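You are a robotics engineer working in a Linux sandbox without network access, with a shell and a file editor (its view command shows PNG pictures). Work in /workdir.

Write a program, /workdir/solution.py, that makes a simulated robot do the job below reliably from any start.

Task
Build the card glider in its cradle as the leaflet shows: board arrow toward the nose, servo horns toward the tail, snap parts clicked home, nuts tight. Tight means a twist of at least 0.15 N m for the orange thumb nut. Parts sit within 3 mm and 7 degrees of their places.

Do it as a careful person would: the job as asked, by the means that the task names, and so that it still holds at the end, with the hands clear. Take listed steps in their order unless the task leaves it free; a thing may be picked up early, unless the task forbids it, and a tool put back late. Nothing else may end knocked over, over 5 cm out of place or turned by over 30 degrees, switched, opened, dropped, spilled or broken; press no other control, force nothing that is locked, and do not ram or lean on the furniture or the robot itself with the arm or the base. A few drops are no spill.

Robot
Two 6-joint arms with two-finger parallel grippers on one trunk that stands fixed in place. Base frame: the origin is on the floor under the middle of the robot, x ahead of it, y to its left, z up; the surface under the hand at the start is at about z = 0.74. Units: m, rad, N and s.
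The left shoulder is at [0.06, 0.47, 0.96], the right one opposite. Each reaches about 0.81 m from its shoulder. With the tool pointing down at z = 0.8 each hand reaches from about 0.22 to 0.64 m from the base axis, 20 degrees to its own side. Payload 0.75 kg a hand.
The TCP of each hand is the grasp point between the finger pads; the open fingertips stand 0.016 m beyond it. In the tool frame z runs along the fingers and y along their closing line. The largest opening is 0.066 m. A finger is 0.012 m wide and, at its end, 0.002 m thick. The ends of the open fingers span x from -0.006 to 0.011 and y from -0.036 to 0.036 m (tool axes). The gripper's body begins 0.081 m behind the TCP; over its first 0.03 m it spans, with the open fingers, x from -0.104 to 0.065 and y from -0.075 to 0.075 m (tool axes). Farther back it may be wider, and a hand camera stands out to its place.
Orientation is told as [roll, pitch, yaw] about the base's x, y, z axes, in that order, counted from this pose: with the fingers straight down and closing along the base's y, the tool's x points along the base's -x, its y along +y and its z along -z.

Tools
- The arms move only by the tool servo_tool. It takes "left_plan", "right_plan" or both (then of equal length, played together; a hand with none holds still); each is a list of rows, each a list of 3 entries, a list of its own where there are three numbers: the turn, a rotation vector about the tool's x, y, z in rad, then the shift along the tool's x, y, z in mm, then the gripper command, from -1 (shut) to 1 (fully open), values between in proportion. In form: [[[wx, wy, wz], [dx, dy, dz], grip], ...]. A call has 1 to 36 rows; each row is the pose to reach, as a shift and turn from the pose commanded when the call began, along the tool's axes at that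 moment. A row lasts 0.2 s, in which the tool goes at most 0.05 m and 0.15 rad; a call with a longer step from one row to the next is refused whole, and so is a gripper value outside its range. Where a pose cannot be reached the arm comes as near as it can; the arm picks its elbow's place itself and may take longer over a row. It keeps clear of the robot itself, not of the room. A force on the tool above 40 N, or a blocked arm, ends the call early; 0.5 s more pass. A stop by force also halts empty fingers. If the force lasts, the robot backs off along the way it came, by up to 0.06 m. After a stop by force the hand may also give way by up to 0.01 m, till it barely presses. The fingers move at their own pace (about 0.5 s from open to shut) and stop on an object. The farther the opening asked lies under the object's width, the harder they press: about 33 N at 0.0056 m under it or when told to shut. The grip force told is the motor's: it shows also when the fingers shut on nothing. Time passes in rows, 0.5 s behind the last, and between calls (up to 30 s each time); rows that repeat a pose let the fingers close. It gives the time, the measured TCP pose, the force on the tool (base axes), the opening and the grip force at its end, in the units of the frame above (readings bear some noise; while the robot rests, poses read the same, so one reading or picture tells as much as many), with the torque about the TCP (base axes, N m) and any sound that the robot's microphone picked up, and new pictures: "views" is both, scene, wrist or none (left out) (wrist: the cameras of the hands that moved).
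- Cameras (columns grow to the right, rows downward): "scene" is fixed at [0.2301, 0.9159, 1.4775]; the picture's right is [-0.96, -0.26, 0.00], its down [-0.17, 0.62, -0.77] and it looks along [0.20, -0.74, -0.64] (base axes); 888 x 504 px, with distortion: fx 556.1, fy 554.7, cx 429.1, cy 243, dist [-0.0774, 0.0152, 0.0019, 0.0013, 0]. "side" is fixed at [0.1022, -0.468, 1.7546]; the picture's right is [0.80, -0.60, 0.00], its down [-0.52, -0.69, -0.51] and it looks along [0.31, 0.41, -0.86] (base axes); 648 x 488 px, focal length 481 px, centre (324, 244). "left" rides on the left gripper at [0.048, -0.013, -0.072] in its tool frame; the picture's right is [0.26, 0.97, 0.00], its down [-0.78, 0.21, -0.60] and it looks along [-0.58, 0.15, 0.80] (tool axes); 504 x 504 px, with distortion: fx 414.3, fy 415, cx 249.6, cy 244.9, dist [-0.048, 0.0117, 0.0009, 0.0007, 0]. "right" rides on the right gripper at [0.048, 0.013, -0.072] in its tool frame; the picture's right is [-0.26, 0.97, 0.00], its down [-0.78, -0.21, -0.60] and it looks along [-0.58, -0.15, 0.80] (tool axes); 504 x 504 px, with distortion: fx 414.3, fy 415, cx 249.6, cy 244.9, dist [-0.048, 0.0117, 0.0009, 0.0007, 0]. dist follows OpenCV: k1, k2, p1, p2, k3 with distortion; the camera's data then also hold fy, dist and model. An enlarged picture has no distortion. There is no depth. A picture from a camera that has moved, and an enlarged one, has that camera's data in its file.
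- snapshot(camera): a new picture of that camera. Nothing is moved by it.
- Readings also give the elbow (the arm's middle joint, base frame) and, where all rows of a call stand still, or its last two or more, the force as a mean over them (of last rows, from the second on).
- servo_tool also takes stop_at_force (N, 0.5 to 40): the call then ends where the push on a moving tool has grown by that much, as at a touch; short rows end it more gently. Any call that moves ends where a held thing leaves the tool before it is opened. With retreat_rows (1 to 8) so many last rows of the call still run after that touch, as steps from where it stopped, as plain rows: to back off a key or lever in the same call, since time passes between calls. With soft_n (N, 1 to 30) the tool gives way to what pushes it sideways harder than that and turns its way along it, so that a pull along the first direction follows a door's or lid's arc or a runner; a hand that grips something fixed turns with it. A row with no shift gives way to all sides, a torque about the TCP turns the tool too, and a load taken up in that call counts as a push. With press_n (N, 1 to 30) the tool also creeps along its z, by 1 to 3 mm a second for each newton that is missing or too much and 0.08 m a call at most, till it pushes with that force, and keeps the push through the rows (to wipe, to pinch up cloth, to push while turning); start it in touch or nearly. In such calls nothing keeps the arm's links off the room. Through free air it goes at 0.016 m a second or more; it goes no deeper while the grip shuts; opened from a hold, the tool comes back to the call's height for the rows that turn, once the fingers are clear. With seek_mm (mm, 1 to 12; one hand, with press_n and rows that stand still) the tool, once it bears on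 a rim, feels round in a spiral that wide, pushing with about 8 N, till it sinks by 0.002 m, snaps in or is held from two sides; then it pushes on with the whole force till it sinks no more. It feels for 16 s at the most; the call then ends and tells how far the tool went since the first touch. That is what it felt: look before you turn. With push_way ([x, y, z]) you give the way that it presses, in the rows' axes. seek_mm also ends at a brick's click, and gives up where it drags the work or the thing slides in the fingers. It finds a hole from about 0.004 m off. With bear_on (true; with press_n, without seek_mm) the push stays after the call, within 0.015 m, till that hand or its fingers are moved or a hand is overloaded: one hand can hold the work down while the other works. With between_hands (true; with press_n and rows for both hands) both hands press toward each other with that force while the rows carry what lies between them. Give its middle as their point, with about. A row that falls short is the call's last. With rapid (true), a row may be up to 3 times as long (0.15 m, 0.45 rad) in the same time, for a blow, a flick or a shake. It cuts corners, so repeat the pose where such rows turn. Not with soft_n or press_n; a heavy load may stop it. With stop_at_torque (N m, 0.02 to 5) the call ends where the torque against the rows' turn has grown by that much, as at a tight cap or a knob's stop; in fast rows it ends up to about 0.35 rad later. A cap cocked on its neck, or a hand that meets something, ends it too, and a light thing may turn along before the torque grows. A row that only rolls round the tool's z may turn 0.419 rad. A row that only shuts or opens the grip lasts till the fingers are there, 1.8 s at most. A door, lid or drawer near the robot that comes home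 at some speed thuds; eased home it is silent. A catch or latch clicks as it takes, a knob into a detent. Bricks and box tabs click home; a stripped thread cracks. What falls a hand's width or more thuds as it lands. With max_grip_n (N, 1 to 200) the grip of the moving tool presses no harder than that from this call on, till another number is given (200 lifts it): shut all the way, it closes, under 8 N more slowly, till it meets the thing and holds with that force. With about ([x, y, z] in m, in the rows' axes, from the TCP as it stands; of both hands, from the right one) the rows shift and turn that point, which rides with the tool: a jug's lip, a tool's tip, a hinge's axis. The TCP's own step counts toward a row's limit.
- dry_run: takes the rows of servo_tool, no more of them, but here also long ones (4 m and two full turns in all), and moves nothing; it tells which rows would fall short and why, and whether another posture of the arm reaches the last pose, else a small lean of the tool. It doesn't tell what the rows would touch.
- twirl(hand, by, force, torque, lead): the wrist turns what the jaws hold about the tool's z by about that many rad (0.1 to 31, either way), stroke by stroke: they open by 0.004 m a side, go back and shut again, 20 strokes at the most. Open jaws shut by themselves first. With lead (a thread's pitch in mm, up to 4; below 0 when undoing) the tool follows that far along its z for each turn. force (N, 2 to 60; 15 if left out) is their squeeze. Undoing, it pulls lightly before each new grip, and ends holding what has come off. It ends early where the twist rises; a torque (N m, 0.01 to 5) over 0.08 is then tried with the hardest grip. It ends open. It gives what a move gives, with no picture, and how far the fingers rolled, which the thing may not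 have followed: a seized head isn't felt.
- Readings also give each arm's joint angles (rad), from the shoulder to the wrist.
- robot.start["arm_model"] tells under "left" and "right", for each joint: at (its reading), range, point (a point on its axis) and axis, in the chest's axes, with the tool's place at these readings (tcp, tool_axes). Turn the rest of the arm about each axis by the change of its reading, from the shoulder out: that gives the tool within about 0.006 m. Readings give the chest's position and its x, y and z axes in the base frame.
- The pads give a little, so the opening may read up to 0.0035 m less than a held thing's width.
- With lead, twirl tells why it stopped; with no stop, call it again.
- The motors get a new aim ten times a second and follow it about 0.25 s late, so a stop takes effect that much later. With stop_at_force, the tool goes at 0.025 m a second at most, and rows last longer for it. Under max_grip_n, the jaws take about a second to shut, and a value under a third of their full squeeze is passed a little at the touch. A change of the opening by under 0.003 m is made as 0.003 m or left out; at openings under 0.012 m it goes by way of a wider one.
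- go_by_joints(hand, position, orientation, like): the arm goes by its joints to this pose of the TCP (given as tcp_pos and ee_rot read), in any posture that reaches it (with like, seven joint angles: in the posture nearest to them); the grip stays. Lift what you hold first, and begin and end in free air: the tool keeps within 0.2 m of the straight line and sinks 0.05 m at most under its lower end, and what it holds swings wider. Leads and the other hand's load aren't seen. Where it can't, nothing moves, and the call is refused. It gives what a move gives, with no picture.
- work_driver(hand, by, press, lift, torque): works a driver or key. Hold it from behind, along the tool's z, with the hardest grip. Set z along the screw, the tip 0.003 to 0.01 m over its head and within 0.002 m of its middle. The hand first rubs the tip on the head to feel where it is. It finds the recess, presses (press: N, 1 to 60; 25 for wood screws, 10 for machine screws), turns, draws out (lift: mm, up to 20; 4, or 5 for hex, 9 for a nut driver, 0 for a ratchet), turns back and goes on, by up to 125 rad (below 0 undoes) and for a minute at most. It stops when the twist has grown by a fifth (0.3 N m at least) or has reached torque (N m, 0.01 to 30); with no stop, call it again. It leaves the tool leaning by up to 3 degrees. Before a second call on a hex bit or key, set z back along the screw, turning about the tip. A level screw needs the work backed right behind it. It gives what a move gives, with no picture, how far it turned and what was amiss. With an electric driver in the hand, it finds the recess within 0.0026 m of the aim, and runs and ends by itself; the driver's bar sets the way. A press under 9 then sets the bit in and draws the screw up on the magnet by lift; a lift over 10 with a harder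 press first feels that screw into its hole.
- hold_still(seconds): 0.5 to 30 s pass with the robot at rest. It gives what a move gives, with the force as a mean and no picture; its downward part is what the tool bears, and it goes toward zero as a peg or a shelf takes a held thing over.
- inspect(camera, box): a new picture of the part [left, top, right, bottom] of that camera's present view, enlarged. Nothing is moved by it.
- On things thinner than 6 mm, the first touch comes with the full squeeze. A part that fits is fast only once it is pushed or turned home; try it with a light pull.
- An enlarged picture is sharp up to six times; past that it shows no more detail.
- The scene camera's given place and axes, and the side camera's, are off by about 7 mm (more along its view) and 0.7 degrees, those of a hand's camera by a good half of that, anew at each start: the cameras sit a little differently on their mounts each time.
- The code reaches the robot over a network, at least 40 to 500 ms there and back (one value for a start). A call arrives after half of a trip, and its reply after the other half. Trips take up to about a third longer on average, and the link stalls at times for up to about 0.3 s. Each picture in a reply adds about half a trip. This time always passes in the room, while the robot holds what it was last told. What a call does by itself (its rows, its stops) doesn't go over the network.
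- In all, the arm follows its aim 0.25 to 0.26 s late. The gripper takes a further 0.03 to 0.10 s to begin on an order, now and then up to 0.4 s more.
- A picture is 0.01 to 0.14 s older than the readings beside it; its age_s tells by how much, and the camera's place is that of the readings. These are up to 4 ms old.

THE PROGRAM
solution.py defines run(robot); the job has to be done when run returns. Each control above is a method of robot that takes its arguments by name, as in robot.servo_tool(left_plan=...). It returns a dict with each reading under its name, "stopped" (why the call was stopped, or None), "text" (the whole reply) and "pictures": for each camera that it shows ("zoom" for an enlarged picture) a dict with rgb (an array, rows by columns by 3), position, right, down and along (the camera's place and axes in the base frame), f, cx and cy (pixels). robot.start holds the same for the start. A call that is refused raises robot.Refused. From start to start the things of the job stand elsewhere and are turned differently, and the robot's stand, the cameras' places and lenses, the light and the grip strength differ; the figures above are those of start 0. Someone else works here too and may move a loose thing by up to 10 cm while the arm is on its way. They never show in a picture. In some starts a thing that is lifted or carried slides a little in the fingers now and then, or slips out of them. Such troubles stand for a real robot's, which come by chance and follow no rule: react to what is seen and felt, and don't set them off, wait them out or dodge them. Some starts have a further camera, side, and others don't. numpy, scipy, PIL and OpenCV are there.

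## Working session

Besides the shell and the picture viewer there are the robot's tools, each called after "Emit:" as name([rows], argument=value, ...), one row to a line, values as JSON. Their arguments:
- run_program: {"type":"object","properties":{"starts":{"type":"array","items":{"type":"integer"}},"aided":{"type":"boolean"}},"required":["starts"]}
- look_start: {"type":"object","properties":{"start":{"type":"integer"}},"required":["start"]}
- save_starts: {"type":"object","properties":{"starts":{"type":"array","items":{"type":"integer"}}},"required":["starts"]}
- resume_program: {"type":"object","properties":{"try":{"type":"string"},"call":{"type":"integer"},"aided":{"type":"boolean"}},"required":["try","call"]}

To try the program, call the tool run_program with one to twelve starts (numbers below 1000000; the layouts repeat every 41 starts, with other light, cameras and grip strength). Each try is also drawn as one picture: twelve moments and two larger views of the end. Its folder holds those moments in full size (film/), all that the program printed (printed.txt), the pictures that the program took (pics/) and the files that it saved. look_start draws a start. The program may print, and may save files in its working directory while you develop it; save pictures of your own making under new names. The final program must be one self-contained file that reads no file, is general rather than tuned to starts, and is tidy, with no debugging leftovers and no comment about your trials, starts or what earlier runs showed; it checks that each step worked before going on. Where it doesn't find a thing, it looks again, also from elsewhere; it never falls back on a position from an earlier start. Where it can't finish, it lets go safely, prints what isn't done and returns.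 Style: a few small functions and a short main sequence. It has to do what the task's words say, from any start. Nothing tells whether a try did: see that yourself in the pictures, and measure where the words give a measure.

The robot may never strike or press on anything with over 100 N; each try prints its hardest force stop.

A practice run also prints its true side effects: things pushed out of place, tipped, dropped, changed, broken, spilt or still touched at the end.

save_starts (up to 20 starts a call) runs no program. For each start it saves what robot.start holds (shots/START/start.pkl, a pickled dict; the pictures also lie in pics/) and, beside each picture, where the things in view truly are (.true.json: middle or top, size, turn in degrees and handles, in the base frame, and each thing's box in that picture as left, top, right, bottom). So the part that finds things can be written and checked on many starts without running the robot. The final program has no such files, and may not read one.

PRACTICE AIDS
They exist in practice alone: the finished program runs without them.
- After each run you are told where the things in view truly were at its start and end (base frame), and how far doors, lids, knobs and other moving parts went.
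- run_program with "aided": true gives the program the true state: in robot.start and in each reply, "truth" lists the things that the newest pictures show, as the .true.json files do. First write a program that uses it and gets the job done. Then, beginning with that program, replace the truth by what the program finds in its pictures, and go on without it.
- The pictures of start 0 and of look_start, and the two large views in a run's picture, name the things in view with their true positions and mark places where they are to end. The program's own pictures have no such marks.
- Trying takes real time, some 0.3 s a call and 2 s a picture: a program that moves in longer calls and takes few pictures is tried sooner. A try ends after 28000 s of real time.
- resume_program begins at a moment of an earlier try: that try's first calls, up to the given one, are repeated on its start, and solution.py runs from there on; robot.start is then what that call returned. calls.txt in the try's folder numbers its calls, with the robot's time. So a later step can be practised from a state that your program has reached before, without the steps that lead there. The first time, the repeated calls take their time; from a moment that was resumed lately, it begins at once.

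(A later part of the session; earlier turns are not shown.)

```bash
cd /workdir; awk '$1>=560 && $1<=650' runs/023_start5/log.txt | grep -vE "   (lower|close)" | cut -c1-170 | head -70
```

```text
 560 p121  1062s held fin 0.56 0.58 486 [-0.37 0.14 0.31 | 0.70 0.24 -0.26]
 560 p121  1062s swing left False 35 24.99
 562 p122  1067s cradle left 0.30 321 [-0.30 -0.73 0.01 | 0.08 -0.16 -0.32] prior 1.75
 562 p122  1067s   cradle not taken
 562 p122  1067s boom 0.17 87 [0.19 -1.30 -1.39 | 0.14 0.35 -0.18]
 562 p122  1067s held fin 0.57 0.57 474 [0.34 -0.20 0.27 | 0.16 0.45 0.17]
 562 p122  1067s OFF [0.51 0.24 37.22 | 0.39 -0.65 -0.14]
 564 p123  1071s cradle left 0.31 267 [0.04 -2.63 -0.31 | 0.12 -0.35 0.43] prior 1.76
 564 p123  1071s   cradle not taken
 564 p123  1071s boom 0.16 109 [0.16 -1.12 -0.95 | 0.07 0.34 -0.12]
 564 p123  1071s held fin 0.55 0.54 475 [-0.00 0.02 -0.04 | -0.04 -0.02 -0.04]
 564 p123  1071s OFF [-1.43 -2.15 16.00 | -0.09 -0.34 -0.05]
 564 p123  1071s CHECKPOINT lined up real 1555 cpu 215
 582 p123  1098s    wiggle
 585 p123  1109s    wiggle
 586 p123  1116s HEIGHT fin 3.00
 587 p123  1118s    push 5 [414.08 239.66 803.8 ] [7.6, -4.4, 5.8]
 588 p123  1119s    push 10 [414.13 239.52 803.51] [8.3, -4.9, 10.4]
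 589 p123  1120s    push 15 [413.91 239.55 803.22] [6.7, -3.7, 16.6]
 590 p123  1122s    push 20 [413.85 239.72 802.93] [7.1, -3.2, 20.2]
 591 p123  1123s    push 24 [413.61 240.07 802.73] [4.4, -3.2, 22.7]
 592 p123  1125s    push 27 [413.34 240.39 802.54] [3.7, -2.6, 27.2]
 593 p123  1126s    push 30 [413.03 240.77 802.04] [11.6, -7.6, 31.5]
 595 p124  1128s cradle left 0.23 273 [-0.75 -1.51 -0.02 | -0.03 0.29 0.05] prior 1.76
 595 p124  1128s   cradle not taken
 595 p124  1128s boom 0.13 119 [0.03 -2.12 -0.66 | 0.21 0.26 -0.20]
 595 p124  1128s held fin 0.47 0.50 500 [-0.03 0.14 0.03 | -1.73 0.97 0.18]
 595 p124  1128s OFF [-0.80 -0.55 1.90 | -2.19 -3.37 0.49]
 597 p125  1132s cradle left 0.26 344 [0.96 -1.01 0.09 | -0.07 0.64 0.18] prior 1.76
 597 p125  1132s   cradle not taken
 597 p125  1132s boom 0.14 105 [0.31 -1.34 -1.40 | 0.15 0.65 -0.38]
 597 p125  1132s held fin 0.52 0.52 503 [-0.01 0.01 0.21 | 0.13 0.22 0.06]
 597 p125  1132s OFF [1.76 0.89 19.48 | 0.48 -0.89 -0.26]
 599 p126  1135s cradle left 0.27 332 [1.11 -1.08 -0.33 | -0.14 0.70 0.08] prior 1.76
 599 p126  1135s   cradle not taken
 599 p126  1135s boom 0.13 106 [0.08 -1.45 -0.80 | 0.18 0.56 -0.50]
 599 p126  1135s held fin 0.52 0.52 502 [-0.02 0.01 -0.01 | 0.04 -0.03 -0.03]
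 599 p126  1135s OFF [1.78 1.10 19.66 | 0.30 -0.62 -0.29]
 599 p126  1135s CHECKPOINT lined up real 1678 cpu 220
 608 p126  1150s HEIGHT fin 2.92
 609 p126  1151s    push 5 [415.46 238.46 803.73] [6.7, -5.0, 9.2]
 610 p126  1153s    push 10 [415.62 238.43 803.54] [7.4, -4.8, 12.7]
 611 p126  1154s    push 15 [415.61 238.45 803.44] [6.4, -2.6, 18.2]
 612 p126  1156s    push 20 [415.5  238.55 803.15] [7.1, -3.0, 21.1]
 613 p126  1157s    push 24 [415.38 238.79 802.75] [9.1, -4.7, 25.5]
 614 p126  1158s    push 27 [415.44 239.   802.46] [4.6, -2.6, 29.1]
 615 p126  1160s    push 30 [415.21 239.19 802.37] [7.7, -4.4, 31.2]
 617 p127  1162s cradle left 0.23 294 [0.22 0.36 -0.02 | -0.07 0.14 0.04] prior 1.76
 617 p127  1162s   cradle not taken
 617 p127  1162s boom 0.12 114 [-0.70 -2.06 -2.30 | 0.12 0.56 -0.21]
 617 p127  1162s held fin 0.49 0.49 502 [0.15 0.00 0.10 | -0.25 1.15 -0.17]
 617 p127  1162s OFF [0.54 0.32 2.29 | -1.12 -3.67 0.33]
 619 p128  1166s cradle left 0.26 313 [-0.33 -0.55 -0.55 | -0.00 0.42 -0.29] prior 1.76
 619 p128  1166s   cradle not taken
 619 p128  1166s boom 0.13 109 [0.90 -1.96 -0.58 | 0.16 0.28 -0.19]
 619 p128  1166s held fin 0.50 0.50 506 [-0.04 0.00 0.03 | 0.07 -0.02 0.04]
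 619 p128  1166s OFF [2.78 -0.40 19.57 | 0.41 -0.45 -0.18]
 621 p129  1169s cradle left 0.26 312 [-0.15 -0.33 -0.04 | -0.14 0.32 -0.22] prior 1.76
 621 p129  1169s   cradle not taken
 621 p129  1169s boom 0.11 109 [-0.64 -1.25 -1.01 | 0.16 0.43 -0.71]
 621 p129  1169s held fin 0.51 0.51 506 [-0.03 -0.01 -0.02 | 0.06 -0.04 0.03]
 621 p129  1169s OFF [1.09 0.65 19.95 | 0.20 -0.24 -0.25]
 621 p129  1169s CHECKPOINT lined up real 1743 cpu 224
 638 p129  1195s HEIGHT fin 2.92
 639 p129  1196s    push 5 [415.33 238.67 803.83] [8.7, -4.8, 7.8]
 640 p129  1198s    push 10 [415.14 238.62 803.53] [3.2, -1.1, 9.3]
 641 p129  1199s    push 15 [414.77 238.83 803.34] [8.0, -5.4, 15.8]
 642 p129  1200s    push 20 [414.58 238.94 803.14] [2.9, -1.3, 19.8]
 643 p129  1202s    push 24 [414.46 239.27 802.75] [1.1, 0.1, 24.4]
 644 p129  1203s    push 27 [414.21 239.49 802.46] [0.5, 0.4, 27.5]
```

```bash
cd /workdir; ls runs/023_start5/ov | grep -E "p12[0-9]|p13[0-9]" | tr '\n' ' '; dev/m 3 560 runs/023_start5/ov/p123_cradle.jpg runs/023_start5/ov/p123_boom.jpg runs/023_start5/ov/p124_held.jpg; awk '$1>=645 && $1<=740' runs/023_start5/log.txt | grep -vE "   (lower|close|down)" | cut -c1-170 | tail -32
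```

```text
p120_fin.jpg p121_held.jpg p122_boom.jpg p122_cradle.jpg p122_held.jpg p123_boom.jpg p123_cradle.jpg p123_held.jpg p124_boom.jpg p124_cradle.jpg p124_held.jpg p125_boom.jpg p125_cradle.jpg p125_held.jpg p126_boom.jpg p126_cradle.jpg p126_held.jpg p127_boom.jpg p127_cradle.jpg p127_held.jpg p128_boom.jpg p128_cradle.jpg p128_held.jpg p129_boom.jpg p129_cradle.jpg p129_held.jpg p130_boom.jpg p130_cradle.jpg p130_held.jpg p131_cradle.jpg p131_fin.jpg p131_hatch.jpg p132_fin.jpg p133_fin.jpg p134_held.jpg p135_boom.jpg p135_cradle.jpg p135_held.jpg p136_boom.jpg p136_cradle.jpg p136_held.jpg p137_boom.jpg p137_cradle.jpg p137_held.jpg p138_boom.jpg p138_cradle.jpg p138_final.jpg p139_left_wing.jpg  696 p136  1301s    wiggle
 698 p136  1310s HEIGHT fin 2.95
 701 p137  1313s cradle left 0.38 207 [-0.60 0.52 0.32 | -0.26 0.17 -0.01] prior 1.76
 701 p137  1313s   cradle not taken
 701 p137  1313s boom 0.51 141 [0.95 -1.92 -0.19 | 0.20 0.26 1.00]
 701 p137  1313s held fin 0.36 0.49 520 [0.01 0.20 0.12 | -1.91 1.96 0.29]
 701 p137  1313s OFF [2.38 0.15 2.80 | -2.06 -2.25 -0.09]
 704 p138  1318s cradle left 0.42 1102 [1.08 0.83 -0.91 | 0.11 0.17 0.22] prior 1.75
 704 p138  1318s   cradle not taken
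 704 p138  1318s boom 0.44 266 [2.35 -2.12 0.55 | 0.30 0.09 0.85]
 704 p138  1318s FINAL fin 0.44 0.57 [1.85 0.89 0.77 | -2.71 -1.04 0.29] [1.29 0.76 2.54 | -3.17 -1.53 0.16]
 704 p138  1318s CHECKPOINT left wing real 1986 cpu 239
 704 p138  1318s swing left False 0 29.75
 705 p138  1324s swing right False 0 36.08
 707 p139  1327s again left wing 0.82 [3.89 0.52 -1.33 | -0.35 -0.11 0.59]
 707 p139  1327s leaning 0.79 0.79 [-0.02 0.02 0.08 | -0.14 -0.00 -0.04] truth [ 4.29 -2.05 -1.93 -0.13  0.08]
 707 p139  1327s PLAN left wing | right w28 o42 c0.2 lean 7 at [ 596. -229.] | right w28 o42 c0.0 lean 8 at [ 396. -409.] | right w60 o66 c0.8 lean 23 at [ 396. -409.] | 
 707 p139  1327s swing right False 0 32.09
 710 p140  1340s again left wing 0.87 [-0.13 0.39 -0.07 | -0.11 0.26 0.14]
 712 p141  1343s again left wing 0.86 [0.27 0.29 -0.11 | 0.15 0.03 0.14]
 721 p141  1356s shut 26.90 28 [1.07 -0.03 0.31 | -0.07 -0.23 -0.08]
 723 p142  1358s held left wing 0.83 0.83 375 [-0.18 0.23 0.31 | -0.33 -0.32 -0.11]
 723 p142  1358s swing right False 35 23.27
 733 p142  1376s CHECKPOINT set down real 2040 cpu 248
 733 p142  1376s swing right False 0 49.93
 735 p143  1380s again left wing 0.86 [-0.93 -0.18 -1.65 | 0.18 0.23 0.02]
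 735 p143  1380s leaning 0.86 0.86 [-0.02 -0.03 -0.10 | 0.04 0.12 -0.01] truth [ 3.4  -2.52 -1.46  0.02  0.29]
 735 p143  1380s again nose 0.77 [1.56 0.17 -0.83 | -0.00 0.40 0.47]
 735 p143  1380s PLAN left wing | right w60 o66 c1.4 lean 23 at [ 397. -408.] | right w60 o66 c1.8 lean 23 at [472.  -9.]
 735 p143  1380s swing right False 0 41.37
 737 p144  1384s again left wing 0.73 [-0.10 -0.34 0.13 | 0.44 -0.16 -0.01]
 739 p145  1387s again left wing 0.81 [0.31 -0.01 -0.14 | 0.20 -0.08 -0.00]
```

View /workdir/tmp/a.png

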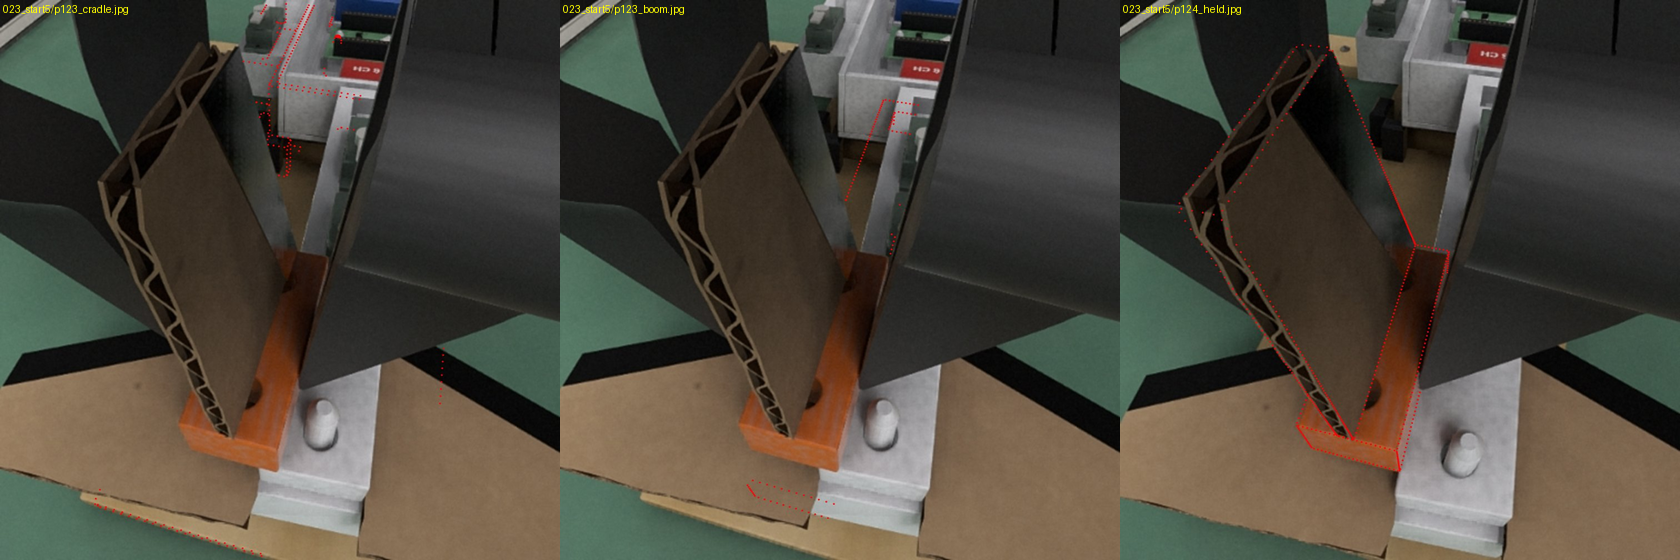

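```bash
cd /workdir; dev/m 3 560 runs/023_start5/ov/p131_cradle.jpg runs/023_start5/ov/p136_cradle.jpg runs/023_start5/ov/p138_cradle.jpg runs/023_start5/ov/p10[0-9]_final.jpg runs/023_start5/ov/p110_fin.jpg runs/023_start5/ov/p113_held.jpg; grep -E "cradle (left|right)|CHECKPOINT" runs/023_start5/log.txt | awk '$1>400 && $1<900' | cut -c1-120
```

```text
 403 p090   777s cradle left 0.79 306 [-0.06 -0.11 0.49 | 0.35 0.01 0.02] prior 1.86
 405 p091   780s cradle left 0.77 262 [-0.09 -0.20 0.09 | 0.62 0.16 0.04] prior 1.83
 405 p091   780s CHECKPOINT lined up real 1107 cpu 163
 417 p092   797s cradle left 0.69 278 [0.13 0.18 0.14 | 0.42 0.10 0.11] prior 1.81
 420 p093   802s cradle left 0.79 406 [0.08 0.03 0.57 | 0.48 -0.11 0.00] prior 1.79
 420 p093   802s CHECKPOINT servo real 1147 cpu 165
 423 p094   810s cradle left 0.72 480 [0.30 -0.15 -0.32 | 0.19 -0.11 -0.02] prior 1.77
 436 p098   832s cradle left 0.97 126 [-0.26 0.29 -0.13 | -0.02 -0.00 0.06] prior 1.80
 438 p099   835s cradle left 0.97 148 [-0.24 0.35 -0.35 | 0.00 -0.01 0.13] prior 1.79
 438 p099   835s CHECKPOINT lined up real 1199 cpu 171
 450 p100   852s cradle left 0.96 161 [-0.31 0.35 -0.18 | 0.03 -0.01 0.06] prior 1.78
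 453 p101   857s cradle left 0.97 138 [-0.02 0.05 -0.21 | -0.02 -0.06 0.06] prior 1.78
 453 p101   857s CHECKPOINT tailplane real 1237 cpu 173
 472 p106   896s cradle left 0.73 413 [0.04 -0.07 0.98 | -0.01 0.00 0.04] prior 1.80
 474 p107   899s cradle left 0.69 452 [-0.03 0.12 0.67 | -0.11 -0.11 -0.02] prior 1.79
 474 p107   899s CHECKPOINT lined up real 1299 cpu 181
 488 p108   920s cradle left 0.68 485 [-0.07 0.39 0.90 | -0.29 -0.15 0.00] prior 1.79
 491 p109   926s cradle left 0.71 1039 [0.95 0.85 0.23 | -0.03 -0.04 0.07] prior 1.77
 491 p109   926s CHECKPOINT fin real 1346 cpu 184
 493 p110   930s cradle left 0.68 184 [0.14 0.27 0.94 | -0.22 -0.04 -0.02] prior 1.79
 508 p113   963s CHECKPOINT trouble real 1402 cpu 196
 542 p117  1033s CHECKPOINT set down real 1500 cpu 208
 562 p122  1067s cradle left 0.30 321 [-0.30 -0.73 0.01 | 0.08 -0.16 -0.32] prior 1.75
 564 p123  1071s cradle left 0.31 267 [0.04 -2.63 -0.31 | 0.12 -0.35 0.43] prior 1.76
 564 p123  1071s CHECKPOINT lined up real 1555 cpu 215
 595 p124  1128s cradle left 0.23 273 [-0.75 -1.51 -0.02 | -0.03 0.29 0.05] prior 1.76
 597 p125  1132s cradle left 0.26 344 [0.96 -1.01 0.09 | -0.07 0.64 0.18] prior 1.76
 599 p126  1135s cradle left 0.27 332 [1.11 -1.08 -0.33 | -0.14 0.70 0.08] prior 1.76
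 599 p126  1135s CHECKPOINT lined up real 1678 cpu 220
 617 p127  1162s cradle left 0.23 294 [0.22 0.36 -0.02 | -0.07 0.14 0.04] prior 1.76
 619 p128  1166s cradle left 0.26 313 [-0.33 -0.55 -0.55 | -0.00 0.42 -0.29] prior 1.76
 621 p129  1169s cradle left 0.26 312 [-0.15 -0.33 -0.04 | -0.14 0.32 -0.22] prior 1.76
 621 p129  1169s CHECKPOINT lined up real 1743 cpu 224
 647 p130  1207s cradle left 0.27 292 [0.97 0.47 -0.37 | -0.09 0.09 0.07] prior 1.76
 648 p130  1210s CHECKPOINT trouble real 1814 cpu 226
 660 p131  1231s cradle left 0.82 65 [1.35 0.59 0.20 | -0.01 0.02 -0.11] prior 1.79
 679 p135  1263s cradle left 0.47 374 [0.38 -1.61 1.23 | -0.00 -0.27 0.71] prior 1.75
 681 p136  1266s cradle left 0.42 249 [-0.23 -1.56 1.24 | 0.17 -0.26 0.43] prior 1.76
 681 p136  1266s CHECKPOINT lined up real 1895 cpu 235
 701 p137  1313s cradle left 0.38 207 [-0.60 0.52 0.32 | -0.26 0.17 -0.01] prior 1.76
 704 p138  1318s cradle left 0.42 1102 [1.08 0.83 -0.91 | 0.11 0.17 0.22] prior 1.75
 704 p138  1318s CHECKPOINT left wing real 1986 cpu 239
 733 p142  1376s CHECKPOINT set down real 2040 cpu 248
 752 p147  1409s cradle right 0.26 539 [2.13 0.32 1.20 | -0.39 0.03 0.24] prior 1.82
 754 p148  1412s cradle right 0.19 447 [1.07 -0.30 -0.64 | 0.14 -0.06 0.18] prior 1.81
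 754 p148  1412s CHECKPOINT lined up real 2081 cpu 254
 782 p149  1452s cradle right 0.47 332 [-0.51 -0.56 -1.64 | 0.18 -0.30 0.36] prior 1.81
 785 p150  1458s cradle right 0.35 1034 [-0.59 -0.52 2.76 | -0.77 -0.03 0.54] prior 1.81
 785 p150  1458s CHECKPOINT right wing real 2149 cpu 257
 798 p155  1483s cradle right 0.47 440 [-0.88 -0.59 0.30 | -0.36 -0.25 -0.05] prior 1.84
 800 p156  1486s cradle right 0.47 429 [-0.77 -0.28 -0.04 | -0.19 -0.33 -0.26] prior 1.84
 800 p156  1486s CHECKPOINT lined up real 2181 cpu 263
 811 p157  1502s cradle right 0.66 612 [-0.72 -0.41 0.41 | -0.20 0.21 -0.01] prior 1.84
 814 p158  1508s cradle right 0.57 998 [-0.33 -0.09 0.31 | -0.13 0.10 0.03] prior 1.81
 814 p158  1508s CHECKPOINT nut real 2213 cpu 266
 830 p163  1537s cradle right 0.64 538 [-0.17 0.33 -0.60 | 0.09 -0.05 0.04] prior 1.82
 832 p164  1540s cradle right 0.63 511 [0.07 0.05 -0.54 | 0.07 -0.10 -0.00] prior 1.80
 832 p164  1540s CHECKPOINT lined up real 2249 cpu 272
 841 p165  1553s cradle right 0.63 525 [0.43 -0.40 -0.45 | 0.04 -0.01 -0.05] prior 1.78
 844 p166  1558s cradle right 0.63 838 [-0.01 0.39 -0.41 | -0.00 -0.00 -0.05] prior 1.79
```

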